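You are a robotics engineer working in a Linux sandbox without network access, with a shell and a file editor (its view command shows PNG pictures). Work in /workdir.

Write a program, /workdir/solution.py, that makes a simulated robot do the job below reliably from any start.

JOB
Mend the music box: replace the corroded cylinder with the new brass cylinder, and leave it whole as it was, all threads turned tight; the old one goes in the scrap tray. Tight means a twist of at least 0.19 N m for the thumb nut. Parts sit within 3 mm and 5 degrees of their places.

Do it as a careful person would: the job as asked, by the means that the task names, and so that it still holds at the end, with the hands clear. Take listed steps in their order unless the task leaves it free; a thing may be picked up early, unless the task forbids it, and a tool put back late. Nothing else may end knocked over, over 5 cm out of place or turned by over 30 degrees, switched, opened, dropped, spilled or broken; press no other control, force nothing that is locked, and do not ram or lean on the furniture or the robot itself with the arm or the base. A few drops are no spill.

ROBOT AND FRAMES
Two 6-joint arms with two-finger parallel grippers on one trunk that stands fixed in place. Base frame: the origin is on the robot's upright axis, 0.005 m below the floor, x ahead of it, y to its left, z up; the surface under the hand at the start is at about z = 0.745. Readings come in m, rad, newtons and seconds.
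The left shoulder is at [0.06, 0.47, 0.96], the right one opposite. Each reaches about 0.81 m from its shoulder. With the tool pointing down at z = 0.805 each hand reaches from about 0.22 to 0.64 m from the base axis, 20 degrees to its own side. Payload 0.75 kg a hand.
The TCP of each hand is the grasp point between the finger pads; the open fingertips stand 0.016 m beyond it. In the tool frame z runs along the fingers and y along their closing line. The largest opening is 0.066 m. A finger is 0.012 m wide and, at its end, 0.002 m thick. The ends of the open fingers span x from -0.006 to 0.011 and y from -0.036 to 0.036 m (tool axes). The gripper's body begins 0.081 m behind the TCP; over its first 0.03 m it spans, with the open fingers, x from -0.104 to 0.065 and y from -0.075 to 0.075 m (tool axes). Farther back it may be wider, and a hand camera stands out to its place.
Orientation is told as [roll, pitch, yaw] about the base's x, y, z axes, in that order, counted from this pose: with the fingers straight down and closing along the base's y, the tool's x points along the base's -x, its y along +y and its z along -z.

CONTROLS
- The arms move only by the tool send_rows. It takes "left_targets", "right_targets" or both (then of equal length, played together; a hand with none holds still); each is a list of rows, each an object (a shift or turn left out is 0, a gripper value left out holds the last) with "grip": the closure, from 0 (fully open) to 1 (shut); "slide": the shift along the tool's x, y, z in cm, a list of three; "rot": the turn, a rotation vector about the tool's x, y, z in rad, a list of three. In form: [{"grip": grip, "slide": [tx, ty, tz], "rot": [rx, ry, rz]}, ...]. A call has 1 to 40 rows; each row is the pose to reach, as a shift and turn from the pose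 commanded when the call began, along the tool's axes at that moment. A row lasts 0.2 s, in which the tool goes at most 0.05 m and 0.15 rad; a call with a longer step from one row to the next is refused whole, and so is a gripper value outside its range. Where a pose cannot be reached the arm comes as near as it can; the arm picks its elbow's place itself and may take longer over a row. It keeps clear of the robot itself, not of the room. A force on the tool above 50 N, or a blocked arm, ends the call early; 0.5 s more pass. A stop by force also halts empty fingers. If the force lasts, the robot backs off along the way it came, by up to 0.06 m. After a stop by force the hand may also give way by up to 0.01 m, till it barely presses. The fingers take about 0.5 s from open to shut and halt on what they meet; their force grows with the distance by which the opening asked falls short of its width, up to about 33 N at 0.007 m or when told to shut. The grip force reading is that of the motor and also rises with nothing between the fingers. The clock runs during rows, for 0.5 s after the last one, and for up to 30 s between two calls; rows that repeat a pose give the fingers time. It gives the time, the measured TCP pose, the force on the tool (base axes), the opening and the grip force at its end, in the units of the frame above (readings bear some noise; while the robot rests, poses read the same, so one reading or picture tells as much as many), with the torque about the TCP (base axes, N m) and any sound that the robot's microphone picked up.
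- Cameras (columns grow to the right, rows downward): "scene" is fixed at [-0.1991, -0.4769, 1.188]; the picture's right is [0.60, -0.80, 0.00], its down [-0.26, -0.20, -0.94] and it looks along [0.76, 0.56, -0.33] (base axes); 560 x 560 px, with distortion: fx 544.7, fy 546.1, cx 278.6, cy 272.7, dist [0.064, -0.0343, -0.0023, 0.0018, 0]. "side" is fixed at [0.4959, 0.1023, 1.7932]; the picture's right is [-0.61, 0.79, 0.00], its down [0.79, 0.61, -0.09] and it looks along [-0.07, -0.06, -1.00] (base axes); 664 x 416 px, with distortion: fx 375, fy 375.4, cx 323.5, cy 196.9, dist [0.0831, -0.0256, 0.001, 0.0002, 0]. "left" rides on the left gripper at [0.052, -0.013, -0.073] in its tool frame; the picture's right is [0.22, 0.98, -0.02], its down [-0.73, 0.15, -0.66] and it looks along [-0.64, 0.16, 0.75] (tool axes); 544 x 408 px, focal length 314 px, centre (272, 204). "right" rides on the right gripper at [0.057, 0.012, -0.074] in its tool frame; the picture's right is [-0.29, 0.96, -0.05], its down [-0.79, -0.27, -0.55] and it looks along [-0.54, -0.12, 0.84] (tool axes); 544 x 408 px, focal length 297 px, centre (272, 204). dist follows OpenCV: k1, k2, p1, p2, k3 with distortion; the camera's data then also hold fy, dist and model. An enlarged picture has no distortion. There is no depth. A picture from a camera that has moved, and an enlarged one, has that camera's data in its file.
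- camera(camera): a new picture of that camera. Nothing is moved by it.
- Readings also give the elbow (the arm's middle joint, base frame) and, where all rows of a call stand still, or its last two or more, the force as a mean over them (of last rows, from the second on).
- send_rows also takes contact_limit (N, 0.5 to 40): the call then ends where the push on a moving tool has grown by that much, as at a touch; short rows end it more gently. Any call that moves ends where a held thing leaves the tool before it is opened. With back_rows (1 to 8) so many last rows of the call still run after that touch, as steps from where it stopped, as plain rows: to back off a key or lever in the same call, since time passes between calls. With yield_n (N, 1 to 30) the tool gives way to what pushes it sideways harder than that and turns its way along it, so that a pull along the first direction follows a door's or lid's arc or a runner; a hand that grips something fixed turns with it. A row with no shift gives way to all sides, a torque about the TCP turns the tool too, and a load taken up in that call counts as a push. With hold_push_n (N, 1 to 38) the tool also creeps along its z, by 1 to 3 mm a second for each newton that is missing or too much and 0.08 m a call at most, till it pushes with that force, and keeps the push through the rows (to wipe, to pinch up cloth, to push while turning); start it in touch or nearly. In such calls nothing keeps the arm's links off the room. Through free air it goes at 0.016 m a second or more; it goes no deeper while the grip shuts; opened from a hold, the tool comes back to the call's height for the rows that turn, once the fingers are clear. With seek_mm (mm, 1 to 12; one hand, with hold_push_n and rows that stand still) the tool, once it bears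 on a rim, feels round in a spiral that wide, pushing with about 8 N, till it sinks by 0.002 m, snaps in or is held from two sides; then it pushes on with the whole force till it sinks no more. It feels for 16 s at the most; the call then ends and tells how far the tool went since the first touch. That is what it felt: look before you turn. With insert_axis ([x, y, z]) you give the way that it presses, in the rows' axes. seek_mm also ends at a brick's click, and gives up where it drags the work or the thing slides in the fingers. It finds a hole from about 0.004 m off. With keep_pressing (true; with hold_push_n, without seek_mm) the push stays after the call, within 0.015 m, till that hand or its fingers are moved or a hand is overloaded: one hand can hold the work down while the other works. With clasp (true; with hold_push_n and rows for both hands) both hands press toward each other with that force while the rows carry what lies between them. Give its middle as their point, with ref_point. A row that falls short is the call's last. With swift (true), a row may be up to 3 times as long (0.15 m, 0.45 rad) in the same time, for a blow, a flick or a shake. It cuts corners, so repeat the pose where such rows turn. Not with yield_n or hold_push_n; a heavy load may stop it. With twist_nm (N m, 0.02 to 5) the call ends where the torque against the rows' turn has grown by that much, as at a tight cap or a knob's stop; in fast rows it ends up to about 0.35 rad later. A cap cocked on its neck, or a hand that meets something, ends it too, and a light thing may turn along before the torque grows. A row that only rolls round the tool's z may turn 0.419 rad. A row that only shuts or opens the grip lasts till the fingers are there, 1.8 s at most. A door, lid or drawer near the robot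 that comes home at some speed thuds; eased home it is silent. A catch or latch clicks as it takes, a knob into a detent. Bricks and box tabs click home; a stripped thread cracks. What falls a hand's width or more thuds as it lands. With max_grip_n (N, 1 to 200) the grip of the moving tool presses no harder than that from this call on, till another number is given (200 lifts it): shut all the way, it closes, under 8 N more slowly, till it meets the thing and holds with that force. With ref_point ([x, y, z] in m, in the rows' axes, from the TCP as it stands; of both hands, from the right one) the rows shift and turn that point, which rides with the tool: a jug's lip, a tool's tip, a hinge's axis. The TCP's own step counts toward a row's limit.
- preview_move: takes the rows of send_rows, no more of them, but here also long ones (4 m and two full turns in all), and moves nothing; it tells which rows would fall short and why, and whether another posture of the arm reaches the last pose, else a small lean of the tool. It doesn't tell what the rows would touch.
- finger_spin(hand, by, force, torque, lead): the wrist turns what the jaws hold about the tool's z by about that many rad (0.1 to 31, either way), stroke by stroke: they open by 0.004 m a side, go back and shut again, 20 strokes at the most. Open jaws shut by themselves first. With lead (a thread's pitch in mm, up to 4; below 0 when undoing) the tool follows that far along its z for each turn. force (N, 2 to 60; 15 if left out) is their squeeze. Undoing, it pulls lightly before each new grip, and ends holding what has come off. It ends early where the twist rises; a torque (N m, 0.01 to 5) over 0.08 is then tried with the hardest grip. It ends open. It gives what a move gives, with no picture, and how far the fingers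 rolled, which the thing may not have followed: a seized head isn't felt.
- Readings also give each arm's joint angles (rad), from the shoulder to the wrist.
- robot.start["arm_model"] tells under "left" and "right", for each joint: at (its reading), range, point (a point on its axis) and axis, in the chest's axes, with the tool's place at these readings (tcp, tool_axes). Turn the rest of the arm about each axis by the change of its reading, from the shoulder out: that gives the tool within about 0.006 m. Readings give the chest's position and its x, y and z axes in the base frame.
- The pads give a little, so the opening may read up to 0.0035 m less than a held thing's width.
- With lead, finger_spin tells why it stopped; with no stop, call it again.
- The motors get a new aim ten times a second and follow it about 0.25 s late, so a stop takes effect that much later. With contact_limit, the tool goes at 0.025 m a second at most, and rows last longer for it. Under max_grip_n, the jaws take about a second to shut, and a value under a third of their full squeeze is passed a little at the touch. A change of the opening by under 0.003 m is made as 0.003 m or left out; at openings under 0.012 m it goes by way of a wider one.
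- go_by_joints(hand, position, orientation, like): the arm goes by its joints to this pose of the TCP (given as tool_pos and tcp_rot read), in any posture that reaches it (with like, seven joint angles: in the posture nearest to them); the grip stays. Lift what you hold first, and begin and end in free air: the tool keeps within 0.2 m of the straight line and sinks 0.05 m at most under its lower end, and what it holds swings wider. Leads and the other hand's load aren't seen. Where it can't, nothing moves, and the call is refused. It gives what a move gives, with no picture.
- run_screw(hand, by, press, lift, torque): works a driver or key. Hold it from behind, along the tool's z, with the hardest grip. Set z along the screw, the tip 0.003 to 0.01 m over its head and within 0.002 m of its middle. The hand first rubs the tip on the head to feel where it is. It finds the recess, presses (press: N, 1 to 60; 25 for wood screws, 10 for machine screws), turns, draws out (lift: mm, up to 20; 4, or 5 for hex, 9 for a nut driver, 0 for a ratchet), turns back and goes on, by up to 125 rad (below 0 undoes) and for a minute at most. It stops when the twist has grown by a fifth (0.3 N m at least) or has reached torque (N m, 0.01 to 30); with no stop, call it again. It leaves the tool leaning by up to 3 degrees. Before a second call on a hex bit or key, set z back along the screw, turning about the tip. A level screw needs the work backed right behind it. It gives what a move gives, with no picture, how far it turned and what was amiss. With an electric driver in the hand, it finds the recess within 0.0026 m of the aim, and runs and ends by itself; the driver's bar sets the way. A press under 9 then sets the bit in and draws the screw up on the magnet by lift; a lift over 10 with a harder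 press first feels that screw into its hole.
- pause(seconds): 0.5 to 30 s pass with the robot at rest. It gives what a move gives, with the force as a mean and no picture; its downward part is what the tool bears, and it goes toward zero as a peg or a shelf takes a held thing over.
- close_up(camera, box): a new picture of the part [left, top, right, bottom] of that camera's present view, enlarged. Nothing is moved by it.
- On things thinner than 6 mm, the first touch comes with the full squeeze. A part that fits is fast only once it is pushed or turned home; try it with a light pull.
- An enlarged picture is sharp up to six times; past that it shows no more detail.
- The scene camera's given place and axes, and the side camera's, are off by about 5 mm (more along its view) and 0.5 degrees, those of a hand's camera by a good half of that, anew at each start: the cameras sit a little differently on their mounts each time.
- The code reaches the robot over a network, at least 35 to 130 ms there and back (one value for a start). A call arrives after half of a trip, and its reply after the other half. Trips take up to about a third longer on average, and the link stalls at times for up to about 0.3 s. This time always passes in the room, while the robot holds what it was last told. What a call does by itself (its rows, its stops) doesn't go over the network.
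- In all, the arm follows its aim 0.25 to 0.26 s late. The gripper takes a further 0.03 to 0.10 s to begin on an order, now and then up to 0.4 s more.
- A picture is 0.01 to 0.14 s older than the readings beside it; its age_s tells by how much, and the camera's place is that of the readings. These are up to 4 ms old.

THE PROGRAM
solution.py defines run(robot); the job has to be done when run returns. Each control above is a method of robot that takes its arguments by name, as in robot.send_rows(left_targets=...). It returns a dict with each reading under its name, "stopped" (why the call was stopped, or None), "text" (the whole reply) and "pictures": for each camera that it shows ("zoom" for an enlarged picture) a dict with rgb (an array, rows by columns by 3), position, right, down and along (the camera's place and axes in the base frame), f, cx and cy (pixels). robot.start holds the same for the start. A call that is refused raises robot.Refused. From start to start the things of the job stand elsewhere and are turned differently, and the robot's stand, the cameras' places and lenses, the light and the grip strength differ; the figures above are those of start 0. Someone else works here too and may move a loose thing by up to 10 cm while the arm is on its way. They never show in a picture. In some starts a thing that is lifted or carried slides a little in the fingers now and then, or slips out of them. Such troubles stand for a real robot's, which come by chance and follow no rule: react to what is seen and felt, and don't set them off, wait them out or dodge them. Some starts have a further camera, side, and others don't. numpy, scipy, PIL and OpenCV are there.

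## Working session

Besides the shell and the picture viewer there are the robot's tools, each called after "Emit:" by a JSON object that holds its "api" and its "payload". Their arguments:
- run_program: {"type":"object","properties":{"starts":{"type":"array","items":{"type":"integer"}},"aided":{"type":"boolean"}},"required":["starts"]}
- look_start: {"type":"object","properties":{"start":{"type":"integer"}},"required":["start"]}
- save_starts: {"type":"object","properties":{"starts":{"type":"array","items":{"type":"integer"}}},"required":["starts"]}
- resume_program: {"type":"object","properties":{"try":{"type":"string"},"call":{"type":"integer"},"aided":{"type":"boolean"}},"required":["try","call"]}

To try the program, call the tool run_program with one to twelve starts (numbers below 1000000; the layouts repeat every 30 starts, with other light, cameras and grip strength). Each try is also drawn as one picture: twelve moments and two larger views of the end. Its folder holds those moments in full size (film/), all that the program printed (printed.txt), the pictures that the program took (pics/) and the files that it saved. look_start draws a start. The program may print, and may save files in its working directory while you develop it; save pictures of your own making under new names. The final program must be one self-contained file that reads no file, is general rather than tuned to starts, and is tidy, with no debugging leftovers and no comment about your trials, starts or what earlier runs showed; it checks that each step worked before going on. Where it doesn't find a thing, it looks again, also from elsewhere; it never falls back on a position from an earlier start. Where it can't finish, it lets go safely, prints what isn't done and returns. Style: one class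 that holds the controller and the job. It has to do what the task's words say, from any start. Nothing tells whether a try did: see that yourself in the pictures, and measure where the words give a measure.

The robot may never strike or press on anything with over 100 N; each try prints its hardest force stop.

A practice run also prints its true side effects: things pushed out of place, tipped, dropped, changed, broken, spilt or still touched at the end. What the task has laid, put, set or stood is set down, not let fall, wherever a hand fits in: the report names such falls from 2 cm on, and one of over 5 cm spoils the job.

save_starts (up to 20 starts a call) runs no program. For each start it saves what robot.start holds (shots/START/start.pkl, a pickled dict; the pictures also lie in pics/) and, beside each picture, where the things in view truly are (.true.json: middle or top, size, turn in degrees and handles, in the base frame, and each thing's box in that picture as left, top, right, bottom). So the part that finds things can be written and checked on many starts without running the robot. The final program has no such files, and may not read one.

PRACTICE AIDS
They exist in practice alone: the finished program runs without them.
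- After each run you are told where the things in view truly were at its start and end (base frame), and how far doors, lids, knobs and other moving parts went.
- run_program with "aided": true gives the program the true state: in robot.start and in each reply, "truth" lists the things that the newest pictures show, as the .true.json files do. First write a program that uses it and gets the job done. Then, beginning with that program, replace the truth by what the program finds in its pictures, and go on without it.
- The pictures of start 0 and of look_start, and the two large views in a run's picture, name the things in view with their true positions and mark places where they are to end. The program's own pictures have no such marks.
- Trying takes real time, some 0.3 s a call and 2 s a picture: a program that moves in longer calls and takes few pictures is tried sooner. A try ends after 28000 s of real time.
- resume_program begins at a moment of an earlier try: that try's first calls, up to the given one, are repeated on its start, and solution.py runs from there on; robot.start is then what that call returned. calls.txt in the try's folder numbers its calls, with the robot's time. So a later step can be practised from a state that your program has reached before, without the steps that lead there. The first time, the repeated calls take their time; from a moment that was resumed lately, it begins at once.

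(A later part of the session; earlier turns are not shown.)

```bash
cd /workdir && sed -n 1,480p src/c_ctrl.py
```

```text
# ---------------------------------------------------------------- the robot at work

Trouble = RuntimeError             # raised where a step doesn't work
FULL_OPENING = 0.066
TABLE_HEIGHT = 0.745               # roughly, until the cameras have measured it
EASY_STRETCH, LONG_STRETCH, FULL_STRETCH = 0.55, 0.575, 0.601     # shoulder to wrist
BODY_FRONT = 0.16                  # x up to which the robot's own body is in the way of a low hand
CRUISE = 0.17                      # height of the TCP over the table on the way
JOINTS = [0, 1, 3, 4, 5, 6]        # the third reading belongs to no joint
SAG = np.array([0, 0.04, 0.02, 0.1, 0.1, 0])
POSE_PLAY = np.array([0.3 * MM] * 3 + [0.004, 0.004, 0.002])
JOINT_EASE = np.array([0.008, 0.008, 0.008, 0.03, 0.03, 0.03])
SPINS = np.array([0, -1, 1, -2, 2, -3, 3, -4, 4, -5, 5, 6]) * np.pi / 6
SNUG, ENOUGH, TIGHT = 0.14, 0.25, 0.33     # N m on a nut: it bears, it is surely tight, the aim

GRID_STEP, GRID_SHAPE = 0.01, (70, 130)
TABLE_GRID = lattice(*map(range, GRID_SHAPE)) * GRID_STEP + [0.12, -0.645]

# The estimate: for each arm nine flaws and the tool's play, then the box's x, y, z, yaw and scale.
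ARM_DOUBT = [0.012, 0.02, 0.03, 0.03, 0.04, 0.03, 0.03, 0.05, 0.05] + [0.6 * MM] * 3
BOX_STATE, SCALE = slice(24, 28), 28
BOX_SLIDE = np.array([1, 1, 0, 13])        # what a slide of the box does to its state, for each metre


def density(cells, blur):
    """The share of marked cells round each cell of the table's grid."""
    return cv2.GaussianBlur(np.float32(cells).reshape(GRID_SHAPE), (0, 0), blur / GRID_STEP).ravel()


def inset(cells):
    """How far each cell of the table's grid lies inside the marked ones."""
    return distance_transform_edt(np.pad(cells.reshape(GRID_SHAPE), 1), GRID_STEP)[1:-1, 1:-1]


def under(points, field):
    """The values of a field on the table's grid under these points."""
    cells = np.moveaxis(points[..., :2] - TABLE_GRID[0], -1, 0) / GRID_STEP
    return map_coordinates(np.float32(field).reshape(GRID_SHAPE), cells, order=1)


class MusicBoxRepair:
    def __init__(self, robot):
        self.robot = robot
        self.readings = robot.start
        self.left, self.right = self.arms = [self.make_arm("left", 1, 0), self.make_arm("right", -1, 12)]
        self.estimate = np.r_[np.zeros(24), 0, 0, TABLE_HEIGHT, 0, 1]
        self.covariance = np.diag(np.square(ARM_DOUBT * 2 + [0.1, 0.1, 0.02, 1, 0.05]))
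        self.old, self.new = (
            self.make_thing(name, cylinder(material), CYLINDER_POSTURES, CYLINDER_SEAT, CYLINDER_HOLDS, CYLINDER_LEANS)
            for name, material in (("corroded cylinder", VERDIGRIS), ("brass cylinder", BRASS)))
        self.bridge = self.make_thing("bridge", BRIDGE, BRIDGE_POSTURES, BRIDGE_SEAT, BRIDGE_HOLDS, BRIDGE_LEANS)
        self.nuts = [self.make_thing(f"{which} thumb nut", NUT, NUT_POSTURES, seat, NUT_HOLDS, NUT_LEANS)
                     for which, seat in zip(("left", "right"), NUT_SEATS)]
        self.tray = self.make_thing("scrap tray", tray(210, 110), TRAY_POSTURES)
        self.cylinders = [self.old, self.new]
        self.things = [self.old, self.new, self.bridge, *self.nuts, self.tray]
        for part in (self.old, self.bridge, *self.nuts):
            part.seated, part.pose = True, np.eye(4)
        self.palette = tones(COLOURS)
        self.holder = None
        self.bare = self.pale = np.zeros(len(TABLE_GRID), bool)
        self.box_found = self.troubled = False
        self.chance = np.random.default_rng(0)

    def make_arm(self, name, side, first):
        start = self.robot.start
        model = start["arm_model"][name]
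        chest = pose(np.array(start["chest axes"]).T, start["chest position"])
        points, axes = apply(chest, model["point"])[JOINTS], np.array(model["axis"])[JOINTS] @ chest[:3, :3].T
        tool = chest @ pose(Rotation.from_matrix(np.array(model["tool_axes"]).T).as_matrix(), model["tcp"])
        arm = SimpleNamespace(name=name, side=side, points=points, axes=axes / norm(axes, axis=1)[:, None],
                              zero=np.array(model["at"])[JOINTS], limits=np.array(model["range"])[JOINTS],
                              tool=tool, shoulder=points[1], hand_length=norm(tool[:3, 3] - points[4]),
                              flaws=slice(first, first + 9), play=slice(first + 9, first + 12),
                              load=None, held_width=0, parked=False, calibrated=False)
        arm.command = self.read_pose(arm)
        arm.mount = inv(arm.command) @ camera_pose(start["pictures"][name])
        return arm

    @staticmethod
    def make_thing(name, model, ways, seat=None, holds=(), leans=()):
        """A thing's pose counts from the tool that holds it, else from its seat, else from the base."""
        return SimpleNamespace(name=name, model=model, postures=ways, seat=seat, holds=holds, leans=leans,
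                               pose=None, lost_at=None, seated=False, tight=False)

    # ------------------------------------------------------------ what is known

    @property
    def scale(self):
        return self.estimate[SCALE]

    @property
    def table(self):
        return self.estimate[BOX_STATE][2]

    def box_pose(self, estimate=None):
        *place, yaw = (self.estimate if estimate is None else estimate)[BOX_STATE]
        return pose(turn(Z * yaw), place)

    def seat_pose(self, part):
        return self.box_pose() @ shift(np.array(part.seat) * self.scale * MM)

    def bearer(self, thing):
        return next((arm for arm in self.arms if arm.load is thing), None)

    def frame(self, thing):
        if self.bearer(thing):
            return self.tool_pose(self.bearer(thing))
        return self.seat_pose(thing) if thing.seated else np.eye(4)

    def where(self, thing):
        return self.frame(thing) @ thing.pose

    def reassign(self, part, arm=None, seated=False):
        """Note that a part is now in this arm's hand, or in its seat, or loose."""
        place = self.where(part)
        for each in self.arms:
            each.load = part if each is arm else None
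        part.seated = seated
        part.pose = inv(self.frame(part)) @ place

    def forget(self, thing):
        """Note that a thing has to be found anew, starting from where it last was."""
        thing.lost_at = self.where(thing)
        for arm in self.arms:
            arm.load = None if arm.load is thing else arm.load
        thing.pose, thing.seated = None, False

    def misfit(self, part):
        """How far the ends of a part are from their places in its seat; sideways counts most."""
        ends = np.outer((0, 0.02), Z) if part in self.nuts else np.outer(SIDES, 0.07 * X)
        if part is self.bridge:
            ends = np.r_[ends, [0.04 * Y]]
        offsets = apply(inv(self.seat_pose(part)) @ self.where(part), ends) - ends
        return norm(offsets * [1, 1, 0.7], axis=1).max()

    def solids(self, thing):
        return sized(thing.model, 1 if thing is self.tray else self.scale)

    def box_solids(self, without=None):
        return np.concatenate([sized(BOX, self.scale)] + [
            sized(part.model, self.scale, part.seat + Z * part.pose[2, 3] / self.scale / MM)
            for part in self.things if part.seated and part is not without])

    def surroundings(self, without=None):
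        """Solids and pose of the box and of all else that is known to stand on the table."""
        found = [(self.box_solids(without), self.box_pose())]
        for thing in self.things:
            if not (thing is without or thing.pose is None or thing.seated or self.bearer(thing)):
                found.append((self.solids(thing), thing.pose))
        if self.holder is not None and (without is not self.new or self.bearer(self.new)):
            found.append((sized(HOLDER, self.scale), self.holder))
        return found

    def nearest_arm(self, place):
        return min(self.arms, key=lambda arm: norm(place[:3, 3] - arm.shoulder))

    def reading(self, arm, name):
        return np.array(self.readings[f"{arm.name}_{name}"])

    def angles(self, arm):
        return self.reading(arm, "joint angles")[JOINTS]

    def opening(self, arm):
        return float(self.reading(arm, "gripper_width"))

    def read_pose(self, arm):
        rotation = Rotation.from_euler("xyz", self.reading(arm, "tcp_rot")).as_matrix()
        return pose(rotation @ POINTING_DOWN, self.reading(arm, "tool_pos"))

    def tool_pose(self, arm, estimate=None):
        """Where the tool truly is."""
        estimate, angles = self.estimate if estimate is None else estimate, self.angles(arm)
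        bent = forward(arm, angles + joint_errors(arm, angles, estimate[arm.flaws]))[0]
        return shift(estimate[arm.play]) @ bent @ inv(forward(arm, angles)[0]) @ self.read_pose(arm)

    def height(self, arm):
        return self.tool_pose(arm)[2, 3]

    def motor_angles(self, arm, goal):
        """What the joints read when the tool truly is at the goal."""
        angles = inverse(arm, shift(-self.estimate[arm.play]) @ reachable(arm, goal, FULL_STRETCH - 3 * MM))
        return angles - joint_errors(arm, angles, self.estimate[arm.flaws])

    # ------------------------------------------------------------ moving

    def send(self, arm, commands, opening=None, rows_each=1):
        """Play commanded poses, in as many rows as their steps need."""
        path = []
        for start, end in zip([arm.command] + commands, commands):
            step = gap(start, end)
            count = int(np.ceil(max(rows_each, norm(step[:3]) / 0.045, norm(step[3:]) / 0.145)))
            path += [moved(start, step * (row + 1) / count) for row in range(count)]
        jaws = {} if opening is None else {"grip": float(np.clip(1 - opening / FULL_OPENING, 0, 1))}
        for first in range(0, len(path), 20):
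            steps = [gap(np.eye(4), inv(arm.command) @ command) for command in path[first:first + 20]]
            rows = [{"slide": (100 * step[:3]).tolist(), "rot": step[3:].tolist(), **jaws} for step in steps]
            self.readings = self.robot.send_rows(**{f"{arm.name}_targets": rows})
            arm.command, arm.parked = path[:first + 20][-1], False
            if self.readings["stopped"] or "out of reach" in self.readings["text"]:
                arm.command = self.read_pose(arm)
                raise Trouble(self.readings["stopped"] or f"the {arm.name} arm can't reach")

    def go_by_joints(self, arm, command):
        like = np.insert(inverse(arm, command), 2, 0)
        self.readings = self.robot.go_by_joints(
            hand=arm.name, position=command[:3, 3].tolist(), like=like.tolist(),
            orientation=Rotation.from_matrix(command[:3, :3] @ POINTING_DOWN).as_euler("xyz").tolist())
        arm.command = command

    def park(self, arm):
        if not arm.parked:
            self.climb(arm)
            self.go_by_joints(arm, pose(POINTING_DOWN, arm.shoulder + [0.27, 0.05 * arm.side, 0.1]))
            arm.parked = True

    @staticmethod
    def leads(arm, angles):
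        """How far a joint's aim has to lead it against its weight, and against its friction."""
        weight = SAG * levers(arm, angles)
        return weight, 0.003 + 0.55 * abs(weight)

    def follow(self, arm, path, opening=None):
        """Go through true poses, one a row, with the aims leading as the joints need."""
        commands, before, way = [], self.angles(arm), 0
        for goal in path:
            angles = self.motor_angles(arm, goal)
            weight, friction = self.leads(arm, angles)
            before, way = angles, np.clip(way + (angles - before) / 0.002, -1, 1)
            commands.append(reachable(arm, forward(arm, angles + weight + way * friction)[0], FULL_STRETCH))
        self.send(arm, commands, opening)

    def travel(self, arm, goal, pace=0.03, opening=None):
        """Go to a true pose on a straight line, turning the way that the joints allow."""
        here, count = self.tool_pose(arm), 3
        start, end = inverse(arm, here), inverse(arm, reachable(arm, goal, FULL_STRETCH))
        while True:
            shares = np.linspace(0, 1, count + 1)
            path = [reachable(arm, pose(forward(arm, start + share * (end - start))[0][:3, :3],
                                        (1 - share) * here[:3, 3] + share * goal[:3, 3]), FULL_STRETCH)
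                    for share in shares - np.sin(2 * np.pi * shares) / 10]
            steps = np.array([gap(a, b) for a, b in zip(path, path[1:])])
            haste = max(norm(steps[:, :3], axis=1).max() / pace, norm(steps[:, 3:], axis=1).max() / 0.12)
            if haste <= 1:
                return self.follow(arm, path[1:], opening)
            count = int(np.ceil(count * haste))

    def climb(self, arm):
        lack = self.table + CRUISE - self.height(arm)
        if lack > 0.015:
            self.travel(arm, shift(Z * lack) @ self.tool_pose(arm), 0.015)

    def fly(self, arm, goal, opening=None, alone=True):
        """Go to a goal over the top of everything, with the other arm out of the way."""
        if alone:
            self.park(self.left if arm is self.right else self.right)
        self.climb(arm)
        drop = max(0, self.table + CRUISE - goal[2, 3])
        self.travel(arm, reachable(arm, shift(Z * drop) @ goal, LONG_STRETCH), opening=opening)
        self.travel(arm, goal, 0.015)

    def grip(self, arm, opening):
        self.send(arm, [arm.command], opening)

    def nudge(self, arm, error, rows=2):
        """Take out a small error of the tool's pose, mostly with the wrist, which sticks least.

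        Each joint's aim keeps the lead that it has built up against friction while the joint
        is to go on that way, and drops it otherwise, so that the arm does not creep afterwards.
        """
        angles = self.angles(arm)
        slope = forward(arm, angles)[1] / POSE_PLAY[:, None]
        lack = np.linalg.solve(slope.T @ slope + np.diag(JOINT_EASE ** -2), slope.T @ (error / POSE_PLAY))
        weight, friction = self.leads(arm, angles)
        lead, way = inverse(arm, arm.command) - angles - weight, np.sign(lack)
        lead = np.where(abs(lack) > 0.0012, lack + way * np.clip(way * lead, 0.6 * friction, friction + 0.025),
                        np.clip(lead, -0.4 * friction, 0.4 * friction))
        self.send(arm, [reachable(arm, forward(arm, angles + weight + lead)[0], FULL_STRETCH)], rows_each=rows)

    def relax(self, arm):
        self.nudge(arm, np.zeros(6), rows=1)

    def settle(self, arm, goal, tolerance=0.7 * MM):
        """Close in on a nearby goal."""
        for n in range(20):
            error = gap(self.tool_pose(arm), goal)
            if n == 0: first = error.copy()  # DBG
            patience = 1 + n / 12
            error[2:] *= abs(error[2:]) / patience > [1.3 * MM, 0.012, 0.012, 0.007]
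            if norm(error[:2]) / patience < tolerance and not error[2:].any():
                break
            self.nudge(arm, 0.8 * error)
        print('   settle', n, F(first), '->', F(gap(self.tool_pose(arm), goal)))  # DBG

    def lower(self, arm, goal, stride=2.5 * MM):
        """Feel the way down to a goal.  Tells whether something bore the hand up before."""
        held = -4 * MM
        for _ in range(60):
            error = gap(self.tool_pose(arm), goal)
            if error[2] > -0.7 * MM:
                return False
            before, asked = self.height(arm), min(stride, max(-error[2], 1.5 * MM))
            self.nudge(arm, np.r_[0.7 * error[:2], -asked, 0.4 * error[3:]])
            sunk = before - self.height(arm)
            held = held + asked - sunk if sunk < 0.6 * asked else 0
            print('      lower', F(gap(self.tool_pose(arm), goal)), 'held %.1f' % (held / MM), self.reading(arm, 'contact_force'))  # DBG
            if held > (3 * MM if self.reading(arm, "contact_force")[2] > 8 else 8 * MM):
                break
        return True

    # ------------------------------------------------------------ looking

    def look(self, arm):
        picture = self.robot.camera(camera=arm.name)["pictures"][arm.name]
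        view = make_view(picture, arm.mount, self.opening(arm), self.palette)
        view.arm, view.place = arm, self.to_camera(arm)
        return view

    def to_camera(self, arm, estimate=None):
        return inv(self.tool_pose(arm, estimate) @ arm.mount)

    def calibrate_camera(self, arm):
        self.fly(arm, pinch(arm.shoulder * [1, 0.45, 1] + [0.3, self.chance.uniform(-0.05, 0.05), 0], 0, 0))
        views = []
        for opening in (0.018, 0.04, FULL_OPENING):
            self.grip(arm, opening)
            views.append(self.look(arm))
        mount, quality = calibrate_mount(views, arm.mount)
        print('mount', arm.name, mount[:3, 3], quality)  # DBG
        if quality < 0.4:
            raise Trouble(f"the {arm.name} camera doesn't see its fingers")
        arm.mount, arm.calibrated = mount, True

    def learn(self, arm, match, slack):
        """Kalman update from a sight of the box, which may have slid by slack, or been moved outright."""
        def surprise(estimate):
            seen = pose(match.place[:3, :3], match.place[:3, 3] * estimate[SCALE] / self.scale)
            return gap(np.eye(4), inv(self.to_camera(arm, estimate) @ self.box_pose(estimate)) @ seen)

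        self.estimate[arm.play] = self.covariance[arm.play, :] = self.covariance[:, arm.play] = 0
        self.covariance[arm.play, arm.play] = np.diag(np.square(ARM_DOUBT[9:]))
        error = surprise(self.estimate)
        slope = np.array([error - surprise(self.estimate + nudge) for nudge in 1e-5 * np.eye(29)]).T / 1e-5
        wobble = 0.005 * np.c_[np.cross(inv(arm.mount @ match.place)[:3, 3], np.eye(3)), np.eye(3)]
        for slide in (slack, 0.1):
            self.covariance[BOX_STATE, BOX_STATE] += np.diag(np.square(slide * BOX_SLIDE))
            spread = slope @ self.covariance @ slope.T + wobble.T @ wobble + inv(match.firmness + np.eye(6))
            if error @ inv(spread) @ error < 50:
                break
        gain = self.covariance @ slope.T @ inv(spread)
        self.estimate = self.estimate + gain @ error
        self.covariance = self.covariance - gain @ spread @ gain.T
        print('   learn', arm.name, 'q %.2f n %d' % (match.share, match.amount), F(error), 'chi %.1f' % np.sqrt(error @ inv(spread) @ error), self.estimate[24:].round(4), 'JUMP' * (slide > 0.05))  # DBG

    def show_others(self, view, thing=None):
        """Tell the view what else stands round a thing, or round the box if none is given."""
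        others = self.surroundings(thing)[0 if thing else 1:]
        others += [(self.solids(arm.load), self.where(arm.load)) for arm in self.arms
                   if arm.load and arm.load is not thing]
        view.blockers = [(solids, view.place @ place) for solids, place in others]

    def see_box(self, view, slack=3 * MM):
        self.show_others(view)
        solids, guess = self.box_solids(), view.place @ self.box_pose()
        match = best_match(view, solids, guess, [0.015] * 3 + [0.05, 0.05, 0.08], wide=not slack)
        dump(view, 'box', solids, guess, match)  # DBG
        if match.share < 0.42 or match.amount < 25:
            print('   BOX LOST q %.2f n %d' % (match.share, match.amount))  # DBG
            self.box_found = False
            raise Trouble("the music box isn't where it was")
        self.learn(view.arm, match, slack)
        view.place = self.to_camera(view.arm)

    def see(self, view, thing, doubt, wide=False, least=0.33):
        """Measure a thing near where it is believed to be.  Tells whether it is there."""
        self.show_others(view, thing)
        frame, solids = view.place @ self.frame(thing), self.solids(thing)
        if thing in self.cylinders:
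            doubt = [*doubt[:3], 0.001, *doubt[4:]]
        match = best_match(view, solids, frame @ thing.pose, doubt, wide)
        dump(view, thing.name, solids, frame @ thing.pose, match)  # DBG
        print('   see', thing.name, 'q %.2f n %d' % (match.share, match.amount), F(gap(np.eye(4), inv(frame @ thing.pose) @ match.place)))  # DBG
        if match.share < least or match.amount < 6:
            return False
        thing.pose = inv(frame) @ match.place
        return True

    def overlook(self, arm, centre, distance, spin, lean=0.2):
        """A view of a place from this far, in the half of the picture that the fingers leave free.

        spin counts from the way out from the shoulder.  It and the lean give way to the body and the leaflet.
        """
        def hindrance(goal):
            hand = apply(goal, HAND)
            return max(0, BODY_FRONT - hand[:, 0].min()) + max(0, 0.24 - stretch(arm, goal)) + self.on_paper(hand)

        point, spin = arm.mount[:3, 3] + distance * np.array([-0.36, 0, 0.93]), spin + heading(centre - arm.shoulder)
        goals = [reachable(arm, pinch(centre, spin + aside, lean + more, point), LONG_STRETCH, centre)
                 for aside in (0, -0.3, 0.3, -0.6, 0.6) for more in (0, 0.3, -0.25)]
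        self.fly(arm, min(goals, key=hindrance), None if arm.load else FULL_OPENING)
        return self.look(arm)

    def look_round(self, centre, distance):
        """Views of a place from two sides."""
        arm, aside = self.nearest_arm(shift(centre)), self.chance.uniform(-0.2, 0.2)
        return [self.overlook(arm, centre, distance, aside + 0.8 * side, 0.1) for side in SIDES]

    def survey(self):
        """Views of the whole table from high up, each time from slightly other places."""
        views = []
        for arm in self.arms:
            for out, lean in [(0.33, 0.12), (0.2, 0.38), (0.04, 0.2)] + self.chance.uniform(-0.04, 0.04, (3, 2)):
                self.fly(arm, pinch([0.23 + 0.2 * lean, out * arm.side, arm.shoulder[2] + 0.12], 0, lean),
                         None if arm.load else FULL_OPENING)
                views.append(self.look(arm))
        return views

    def ground(self):
        """The height of what a falling part would come to lie on, at each cell of the table's grid."""
        eye, heights = np.array([0.45, 0, self.table + 50]), 0
        rays = np.c_[TABLE_GRID, np.full(len(TABLE_GRID), self.table)] - eye
        for solids, place in self.surroundings():
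            heights = np.maximum(heights, 50 - 50 * cast(solids, apply(inv(place), eye), rays @ place[:3, :3])[0])
        return self.table + cv2.dilate(heights.reshape(GRID_SHAPE), None).ravel()

    def sightings(self, views, cells, thing=None):
        """Search cells of the table's grid for a thing, or for the box if none is given: poses, likeliest first."""
        fallen = thing not in (None, self.tray) and thing.lost_at is not None
        solids, ways = (self.solids(thing), thing.postures) if thing else (self.box_solids(), BOX_POSTURES)
        shapes = [(solids, turns) for turns in (ways if fallen else ways[:1])]
        if thing is self.new:
            shapes.append((np.r_[solids, sized(HOLDER, self.scale)], ways[0]))
        if thing in (None, self.tray):
            cells = cells & (lattice(*map(range, GRID_SHAPE)) % 2 == 0).all(1)
        trials, found, ground = [], [], self.ground()[cells] if fallen else self.table
        for solids, turns in shapes * bool(cells.any()):
            places = np.repeat(turns[:, None], cells.sum(), 1)
            places[..., :2, 3] = TABLE_GRID[cells] - turns[:, None, :2, :3] @ middle(solids)
            places[..., 2, 3] = ground - lowest(solids, turns[0, 2, :3])
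            trials.append((solids, places.reshape(-1, 4, 4)))
        for view in views:
            self.show_others(view, thing)
            found += search(view, trials, 0.3 if fallen else 0.03)
        found.sort(key=lambda each: -each[0])
        print('   sightings', ' '.join('%.2f%s' % (m, (p[:3, 3] / MM).round()) for m, p in found[:4]))  # DBG
        return [place for worth, place in found if worth > 0.25]

    def find_box(self):
        """Find the box and look at it from three sides with each hand, which also shows the arms' errors."""
        for place in self.sightings(self.survey(), TABLE_GRID[:, 0] > 0.2)[:1]:
            self.estimate[BOX_STATE] = [*place[:2, 3], self.table, heading(place[:3, 0])]
            self.covariance[BOX_STATE, BOX_STATE] += np.diag(np.square(0.1 * BOX_SLIDE))
            for arm in self.arms[::-1]:
                for distance, spin in ((0.26, 0), (0.2, -0.7), (0.2, 0.7)):
                    view = self.overlook(arm, apply(self.box_pose(), 0.06 * Z), distance, spin)
                    self.see_box(view, slack=0)
                    seen = table_tone(view, self.box_solids(), view.place @ self.box_pose())
                    self.palette[TABLE] += (seen - self.palette[TABLE]) / 2
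                    print('   tone', seen)  # DBG
            self.box_found = True
            return
        raise Trouble("the music box isn't to be found")

    def size_tray(self, view, doubt):
        """Of the shapes that the tray may have, keep what fits best."""
        self.show_others(view, self.tray)
        self.tray.model = max((tray(210, width) for width in range(98, 128, 6)), key=lambda model: best_match(
            view, sized(model, 1), view.place @ self.tray.pose, doubt, True).share)

    def inspect(self, thing, arm):
        """Look at a thing from above, with its length across the picture.  Tells whether it is there."""
        place, (low, high) = self.where(thing), bounds(self.solids(thing))
        arm, centre = arm or self.nearest_arm(place), apply(place, (low + high) / 2)
        spin = self.chance.uniform(-0.2, 0.2)
        if thing not in self.nuts:
            spin += wrap(heading(place[:3, 0]) + np.pi / 2 - heading(centre - arm.shoulder), np.pi)
        view = self.overlook(arm, centre, max(0.16, 1.15 * (high - low)[0]), spin, 0.25 * (thing in self.nuts))
        if thing.seated:
```

```bash
cd /workdir && sed -n 481,830p src/c_ctrl.py
```

```text
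            self.see_box(view)
            return self.see(view, thing, [3 * MM] * 3 + [0.03] * 3, wide=True)
        doubt = [0.012, 0.012, 0.008, 0.015, 0.015, 0.08]
        if thing is self.tray:
            self.size_tray(view, doubt)
        if not self.see(view, thing, doubt, wide=True, least=0.4):
            return False
        if thing in self.nuts and bore_shows(view, self.solids(thing), view.place @ thing.pose) < 0.7:
            print('!  no bore')  # DBG
            return False
        if thing is self.tray:
            eye = inv(view.place)[:3, 3]
            thing.pose = levelled(thing.pose)
            thing.pose[:3, 3] = eye + (thing.pose[:3, 3] - eye) * (self.table - eye[2]) / (thing.pose[2, 3] - eye[2])
        elif self.misfit(thing) < 6 * MM:
            self.reassign(thing, seated=True)
        elif thing is self.new and (self.holder is None or abs(thing.pose[2, 3] - self.table - 0.034) < 5 * MM):
            self.holder = levelled(thing.pose)
        return True

    def make_out(self, part, centre):
        """Look from two sides at where a fallen part seems to be.  Gives its pose if it is there."""
        solids, is_nut = self.solids(part), part in self.nuts
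        views = self.look_round(centre, 0.18 if is_nut else 0.23)
        places = self.sightings(views, norm(TABLE_GRID - centre[:2], axis=1) < 0.03, part)
        worth, place = cross_check(views, solids, distinct(solids, places, 0.01, 0.3)[:20], is_nut)
        for _ in range(2 * is_nut):
            head = solids[1, :3]
            places = shift(apply(place, head)) @ np.concatenate(part.postures) @ shift(-head)
            worth, place = cross_check(views, solids, [place, *places], is_nut)
        print('!  make out', part.name[:5], '%.2f' % worth, F(gap(np.eye(4), place)))  # DBG
        if worth < 0.95 or is_nut and self.room(apply(place, [middle(solids)]) + 9 * MM * Z)[0] < 2 * MM:
            return None
        if part in self.cylinders:
            return rolled_level(place @ pose(turn(Z * np.pi * (place[:3, 0] @ part.lost_at[:3, 0] < 0))))
        return place

    def hunt(self, thing):
        """Poses in which a thing may be: round where it was, on the whole table, along the table's near edge."""
        def best(views, cells):
            return distinct(self.solids(thing), self.sightings(views, cells, thing), 0.03)[:3]

        if thing.lost_at is not None:
            centre = np.r_[thing.lost_at[:2, 3], self.table + 0.03]
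            near = norm(TABLE_GRID - centre[:2], axis=1) < 0.2
            yield from best(self.look_round(centre, 0.28), near & (density(self.pale, 0.02) < 0.8))
        views = self.survey()
        self.map_table(views)
        paper = density(self.pale, 0.04) > (0.2 if thing.lost_at is None else 0.65)
        yield from best(views, (density(self.bare, 0.08) > 0.2) & (TABLE_GRID[:, 0] > 0.2) & ~paper)
        views = [self.overlook(arm, np.array([0.26, out * arm.side, self.table]), 0.32, -spin * arm.side, 0)
                 for arm in self.arms for out, spin in ((0.1, 0.6), (0.33, 1.1))]
        yield from best(views, TABLE_GRID[:, 0] < 0.4)

    def locate(self, thing, arm=None):
        """Measure where a thing is.  If it isn't where it was, search for it."""
        if self.bearer(thing) or thing.pose is not None and self.inspect(thing, arm):
            return
        if thing.pose is not None:
            self.forget(thing)
        print('!  search' if thing.lost_at is not None else '   search', thing.name, '@', len(self.robot.log))  # DBG
        for place in self.hunt(thing):
            if thing is self.tray or thing.lost_at is None:
                thing.pose = levelled(place)
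            else:
                thing.pose = self.make_out(thing, apply(place, middle(self.solids(thing))))
            if thing.pose is not None and self.inspect(thing, arm):
                return
            thing.pose = None
        raise Trouble(f"the {thing.name} isn't to be found")

    def map_table(self, views):
        """Mark on the table's grid what looks like bare wood, and what is paper standing on it."""
        points = np.c_[TABLE_GRID, np.full(len(TABLE_GRID), self.table)]
        votes, white = np.zeros(len(points)), np.zeros(len(points), bool)
        for view in views:
            view.blockers = [(solids, view.place @ place) for solids, place in self.surroundings()]
            spots = apply(view.place, points)
            seen = in_sight(view, spots, 3 * MM)
            tone = sample(cv2.GaussianBlur(view.image, (0, 0), 2), project(view, spots)[None])[0]
            beside = seen & (self.room(points) < 0.04)
            if beside.sum() > 20:
                odd = tone - np.median(tone[beside], 0)
                votes += seen * np.sign(1 - norm(odd / [1.0, 0.12, 0.18], axis=1))
                white |= seen & (tone[:, 0] > 4.95) & (odd[:, 0] > 0.3) & (odd[:, 0] - 2 * odd[:, 2] > 0.6)
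        self.bare, self.pale = votes > 0, density(white, 0.03) > 0.45
        dump_map(self, views)  # DBG

    # ------------------------------------------------------------ planning

    def room(self, points, without=None):
        """How far each point is from the things on the table."""
        nearest = np.inf
        for solids, place in self.surroundings(without):
            offsets = apply(inv(place), points)[:, None] - solids[:, :3]
            offsets[..., :2] = abs(offsets[..., :2])
            nearest = np.minimum(nearest, norm(np.maximum(offsets - solids[:, 3:6], 0), axis=2).min(1))
        return nearest

    def on_paper(self, points):
        """Near 1 if any of these points is in the leaflet, which leans back from its foot."""
        return under(points - 0.45 * (points[:, 2:] - self.table) * X, density(self.pale, 0.015)).max().round(1)

    def strain(self, arm, part, grasp, place, clearance=4 * MM):
        """How awkward it is to hold a part so in this pose: infinite if out of reach or in the way of things."""
        goal = place @ grasp.tool
        length, low = stretch(arm, goal), goal[2, 3] < self.table + 0.15
        if not 0.22 < length < FULL_STRETCH - 0.01 or low and goal[2, 2] > -np.cos(MOST_LEAN + 0.05):
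            return np.inf
        angles, hand = inverse(arm, goal), apply(goal, HAND)
        room = min(self.room(hand, part).min(), hand[:, 0].min() - BODY_FRONT)
        margin = min((angles - arm.limits[:, 0]).min(), (arm.limits[:, 1] - angles).min(), angles[4])
        if margin < 0.2 or room < clearance or hand[:, 2].min() < self.table + 8 * MM:
            return np.inf
        finger = FINGER_END + Y * grasp.width / 2
        fingers = apply(goal, np.r_[finger, finger * [1, -1, 1]])
        pinched = 2 * MM - np.minimum(self.room(fingers, part), fingers[:, 2] - self.table)
        return ((max(0, length - 0.52) / 0.03) ** 2 + (norm(goal[:2, 2]) / 0.3) ** 2 + max(0, 0.7 - margin)
                + max(0, 0.02 - room) / 0.01 + 2 * pinched.clip(0).sum() / MM + 20 * self.on_paper(hand))

    def grasps(self, part):
        """The ways to hold a part: the tool's pose in its axes, the width, the offset along it, the drawbacks."""
        return [SimpleNamespace(tool=pinch(np.array(place) * self.scale * MM, spin, lean, FINGERTIPS - 2 * MM * Z),
                                width=width * self.scale * MM, along=place[0],
                                cost=cost + min(3, 8 * abs(lean - np.clip(lean, *part.leans))))
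                for place, spin, width, cost in part.holds for lean in np.arange(-3.1, 3.11, 0.1)
                if part not in self.cylinders or abs(lean) < 0.65]

    @staticmethod
    def present_grasp(arm):
        return SimpleNamespace(tool=inv(arm.load.pose), width=arm.held_width)

    def turnings(self, arm, part, *places):
        """The poses in which a part may as well be at these places, given that it is round."""
        if part in self.cylinders:
            return [rolled_level(place) @ pose(turn(X * roll)) for place in places for roll in (0, -0.12, 0.12)]
        if part in self.nuts:
            return [place @ pose(turn(Z * (heading((place[:3, 3] - arm.shoulder + 4 * Z) @ place[:3, :3]) + spin)))
                    for place in places for spin in SPINS]
        return places

    def easiest(self, arm, part, grasp, places):
        """Of these poses of a part, the one that strains least in this grasp: strain, pose."""
        return min(((self.strain(arm, part, grasp, place) + 0.03 * rank, place)
                    for rank, place in enumerate(places)), key=lambda each: each[0])

    def in_tray(self):
        return [self.tray.pose @ pose(turn(Z * spin), Z * (4 + 15 * self.scale) * MM) for spin in (0, np.pi)]

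    def meeting(self, arm, spin):
        """The cylinder's pose where it changes hands, rolled towards this arm."""
        roll = -arm.side * np.sign(np.cos(spin))
        return pose(turn(Z * spin) @ turn(X * roll), [0.33, 0, self.table + 0.2])

    def choose_grasp(self, arm, part, grasps, *stops):
        """The grasp that serves best at all stops, each a list of poses that would do: strain, arm, grasp."""
        return min(((sum(self.easiest(arm, part, grasp, places)[0] for places in stops) + grasp.cost, arm, grasp)
                    for grasp in grasps), key=lambda each: each[0])

    def plan(self, part, targets):
        """How to get a part to one of the targets, if it can be: a list of (arm, grasp), and how the hands meet."""
        plans, grasps = [(np.inf, [], None)], self.grasps(part)
        for arm in self.arms:
            strain, *hand = self.choose_grasp(arm, part, grasps, self.turnings(arm, part, self.where(part)),
                                              self.turnings(arm, part, *targets))
            plans.append((strain, [hand], None))
        if part in self.cylinders and min(plan[0] for plan in plans) > 12:
            for giver, taker in (self.arms, self.arms[::-1]):
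                for spin, along in lattice([0, np.pi], [-19, 19]):
                    give, take = (
                        self.choose_grasp(arm, part, [grasp for grasp in grasps if grasp.along == offset],
                                          self.turnings(arm, part, *places), [self.meeting(arm, spin)])
                        for arm, offset, places in ((giver, along, [self.where(part)]), (taker, -along, targets)))
                    plans.append((give[0] + take[0] - 8, [give[1:], take[1:]], spin))
        print('plan', part.name, ['%.1f %s' % (p[0], [G(*h) for h in p[1]]) for p in sorted(plans, key=lambda p: p[0])[:1]])  # DBG
        return min(plans, key=lambda plan: plan[0])[1:]

    def righting_grasp(self, part):
        """The arm and grasp with which a part can be taken up and laid down most nearly upright."""
        grasps = self.grasps(part)
        for grasp in grasps:
            grasp.cost += 30 * norm(righting(grasp.tool))
        strain, *hand = min((self.choose_grasp(arm, part, grasps, self.turnings(arm, part, self.where(part)))
                             for arm in self.arms), key=lambda each: each[0])
        print('righting', part.name, '%.1f' % strain, G(*hand))  # DBG
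        if strain == np.inf:
            raise Trouble(f"the {part.name} is out of reach")
        return hand

    def beyond_things(self, points):
        """How far points lie outside the ground among and behind the things, where no edge of the table is."""
        corners = np.concatenate([apply(place, lattice(*np.transpose(bounds(solids))))
                                  for solids, place in self.surroundings()])[:, :2]
        sides = ConvexHull(np.r_[corners, corners + [0.3, 0]]).equations
        return (points[..., :2] @ sides[:, :2].T + sides[:, 2]).max(-1, initial=0)

    def resting_places(self, arm):
        """Poses on bare table, clear of everything, in which the arm can lay its load down; the best first."""
        part, grasp, solids = arm.load, self.present_grasp(arm), self.solids(arm.load)
        posture = turn(righting(grasp.tool))
        outline = lattice(*(np.linspace(a, b, int((b - a) / 0.02) + 2) for a, b in zip(*bounds(solids))))
        clear = inset(self.bare)
        spots = np.c_[TABLE_GRID, np.full(len(TABLE_GRID), self.table - lowest(solids, posture[2]))]
        facing = heading(posture @ grasp.tool[:3, 1]) - np.pi / 2
        places = np.array([pose(turn(Z * (heading(spot - arm.shoulder) + spin - facing)) @ posture, spot)
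                           for spot in spots[clear.ravel() > 0.03] for spin in SPINS]).reshape(-1, 4, 4)
        feet = apply_all(places, outline)
        edge = np.minimum(under(feet, clear).min(1), under((places @ grasp.tool)[:, :3, 3], inset(~self.pale)) - 0.08)
        worth = (np.minimum(edge, 0.05) - 0.6 * self.beyond_things(feet).max(1) - 0.003 * np.resize(SPINS ** 2, len(edge))
                 - 0.08 * norm(places[:, :3, 3] - self.box_pose()[:3, 3], axis=1))
        for index in np.argsort(-worth):
            if (edge[index] > 0.015 and 0.3 < stretch(arm, places[index] @ grasp.tool) < EASY_STRETCH
                    and self.room(feet[index], part).min() > min(edge[index], 0.045) - 0.005
                    and self.strain(arm, part, grasp, places[index], 0.018) < np.inf):
                yield places[index]

    def handy_place(self, arm):
        """A resting place from which the load can be taken on: to its seat, or from the other side to right it."""
        part, tool = arm.load, inv(arm.load.pose)
        seaters = [self.choose_grasp(each, part, self.grasps(part), self.turnings(each, part, self.seat_pose(part)))
                   for each in self.arms]

        def handy(place):
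            if place[2, 2] < 0.9:
                return stretch(arm, swing(Z * np.pi, place[:3, 3]) @ place @ tool) < EASY_STRETCH
            return part in self.cylinders or any(
                strain + self.easiest(each, part, grasp, self.turnings(each, part, levelled(place)))[0] < np.inf
                for strain, each, grasp in seaters)

        return next(filter(handy, self.resting_places(arm)), None)

    # ------------------------------------------------------------ handling

    def close_on(self, arm, part, width):
        self.grip(arm, 0)
        print('   grip %.1f of %.1f' % (self.opening(arm) / MM, width / MM))  # DBG
        if not -4 * MM < self.opening(arm) - width < 2.5 * MM:
            raise Trouble(f"the fingers missed the {part.name}")
        arm.held_width = self.opening(arm)

    def let_go(self, arm):
        self.relax(arm)
        self.grip(arm, arm.held_width + 0.016)

    def check_load(self, arm, view, wide=True):
        """Make sure of the load and measure how it lies in the fingers."""
        doubt = [3 * MM] * 3 + [0.08] * 3 if wide else [MM, MM, 2 * MM] + [0.04] * 3
        if self.opening(arm) < arm.held_width - 5 * MM or not self.see(view, arm.load, doubt, wide, least=0.25):
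            raise Trouble(f"the {arm.load.name} has slipped")

    def pick(self, part, arm, grasp):
        def goal():
            return self.where(part) @ grasp.tool

        print('pick', part.name)  # DBG
        turning = self.easiest(arm, part, grasp, self.turnings(arm, part, self.where(part)))[1]
        part.pose = inv(self.frame(part)) @ turning
        self.fly(arm, shift(0.035 * Z) @ goal(), grasp.width + 0.018)
        for height in (0.004, 0):
            view = self.look(arm)
            if part.seated:
                self.see_box(view)
            if not self.see(view, part, [(0.7 if part.seated else 3) * MM] * 3 + [0.01] * 3, not part.seated):
                raise Trouble(f"the {part.name} isn't where it was")
            if height:
                self.travel(arm, shift(height * Z) @ goal(), 0.006)
        self.settle(arm, goal())
        self.close_on(arm, part, grasp.width)
        self.reassign(part, arm)
        part.pose[1, 3] = inv(grasp.tool)[1, 3]
        self.travel(arm, shift(0.03 * Z) @ self.tool_pose(arm), 0.003)
        self.check_load(arm, self.look(arm))

    def hand_over(self, giver, taker, grasp, spin):
        def goal():
            place, wanted = self.where(part), self.meeting(taker, spin)
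            return place @ pose(turn(X * gap(np.eye(4), inv(place) @ wanted)[3])) @ grasp.tool

        part = giver.load
        print('hand over', part.name)  # DBG
        self.fly(giver, self.meeting(giver, spin) @ inv(part.pose))
        self.relax(giver)
        self.check_load(giver, self.look(giver))
        self.fly(taker, goal() @ shift([0.04, 0, -0.1]), FULL_OPENING, alone=False)
        for doubt, back in ((0.012, 0.04), (0.004, 0.004), (0.002, 0)):
            if not self.see(self.look(taker), part, [doubt] * 3 + [0.001, 4 * doubt, 4 * doubt], wide=doubt > 0.01):
                raise Trouble(f"the {taker.name} hand doesn't see the {part.name}")
            if back:
                self.travel(taker, goal() @ shift(-back * Z), 0.008, grasp.width + 0.02)
        self.settle(taker, goal())
        rolled = goal() @ inv(grasp.tool)
        self.close_on(taker, part, grasp.width)
        self.reassign(part, taker)
        part.pose = inv(self.tool_pose(taker)) @ rolled
        part.pose[1, 3] = 0
        self.let_go(giver)
        self.travel(giver, self.tool_pose(giver) @ shift(-0.09 * Z), 0.01)
        self.park(giver)
        self.check_load(taker, self.look(taker))

    def set_down(self, arm, place):
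        """Lay the load on the table or in the tray."""
        part = arm.load
        print('set down', part.name)  # DBG
        self.fly(arm, shift(0.04 * Z) @ place @ inv(part.pose))
        self.check_load(arm, self.look(arm))
        goal = place @ inv(part.pose)
        self.travel(arm, shift(0.014 * Z) @ goal, 0.006)
        if not self.lower(arm, shift(-0.012 * Z) @ goal) or self.height(arm) > goal[2, 3] + 0.009:
            raise Trouble(f"the {part.name} doesn't come to rest where it should")
        print('   rests', F(gap(place, self.where(part))))  # DBG
        self.reassign(part)
        part.pose = levelled(part.pose)
        if place[2, 2] < 0.95:
            self.forget(part)
        self.let_go(arm)
        self.travel(arm, shift(0.035 * Z) @ self.tool_pose(arm), 0.006)

    def lay_down(self, arm):
        """Lay the load on the table, at a place not tried before."""
        place = self.handy_place(arm)
        place = next(self.resting_places(arm), None) if place is None else place
        if place is None:
            raise Trouble(f"there is no room to lay the {arm.load.name} down")
        print('rest', arm.load.name, F(gap(np.eye(4), place)))  # DBG
        self.bare = self.bare & (norm(TABLE_GRID - place[:2, 3], axis=1) > GRID_STEP)
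        self.set_down(arm, place)

    def fit(self, arm):
        """Put the load in its seat, feeling round for it if it lands on the rim."""
        part = arm.load
        print('fit', part.name)  # DBG
        clear, home, slack = np.multiply((19, 5, 3.5) if part in self.nuts else (25, 0, 7) if part is self.bridge
                                         else (14, 0, 3), self.scale * MM)
        turning = inv(self.seat_pose(part)) @ self.easiest(
            arm, part, self.present_grasp(arm), self.turnings(arm, part, self.seat_pose(part)))[1]

        def goal(height, aside=(0, 0)):
            return self.seat_pose(part) @ shift([*aside, height]) @ turning @ inv(part.pose)

        def watch(wide=False):
            view = self.look(arm)
            self.see_box(view)
            self.check_load(arm, view, wide)
            if self.room(apply(goal(home), HAND)).min() < 2 * MM or stretch(arm, goal(home)) > FULL_STRETCH:
                raise Trouble(f"the {part.name} has turned too far in the fingers")

        self.fly(arm, goal(clear + 0.02))
        watch(wide=True)
        for peck in range(14):
```

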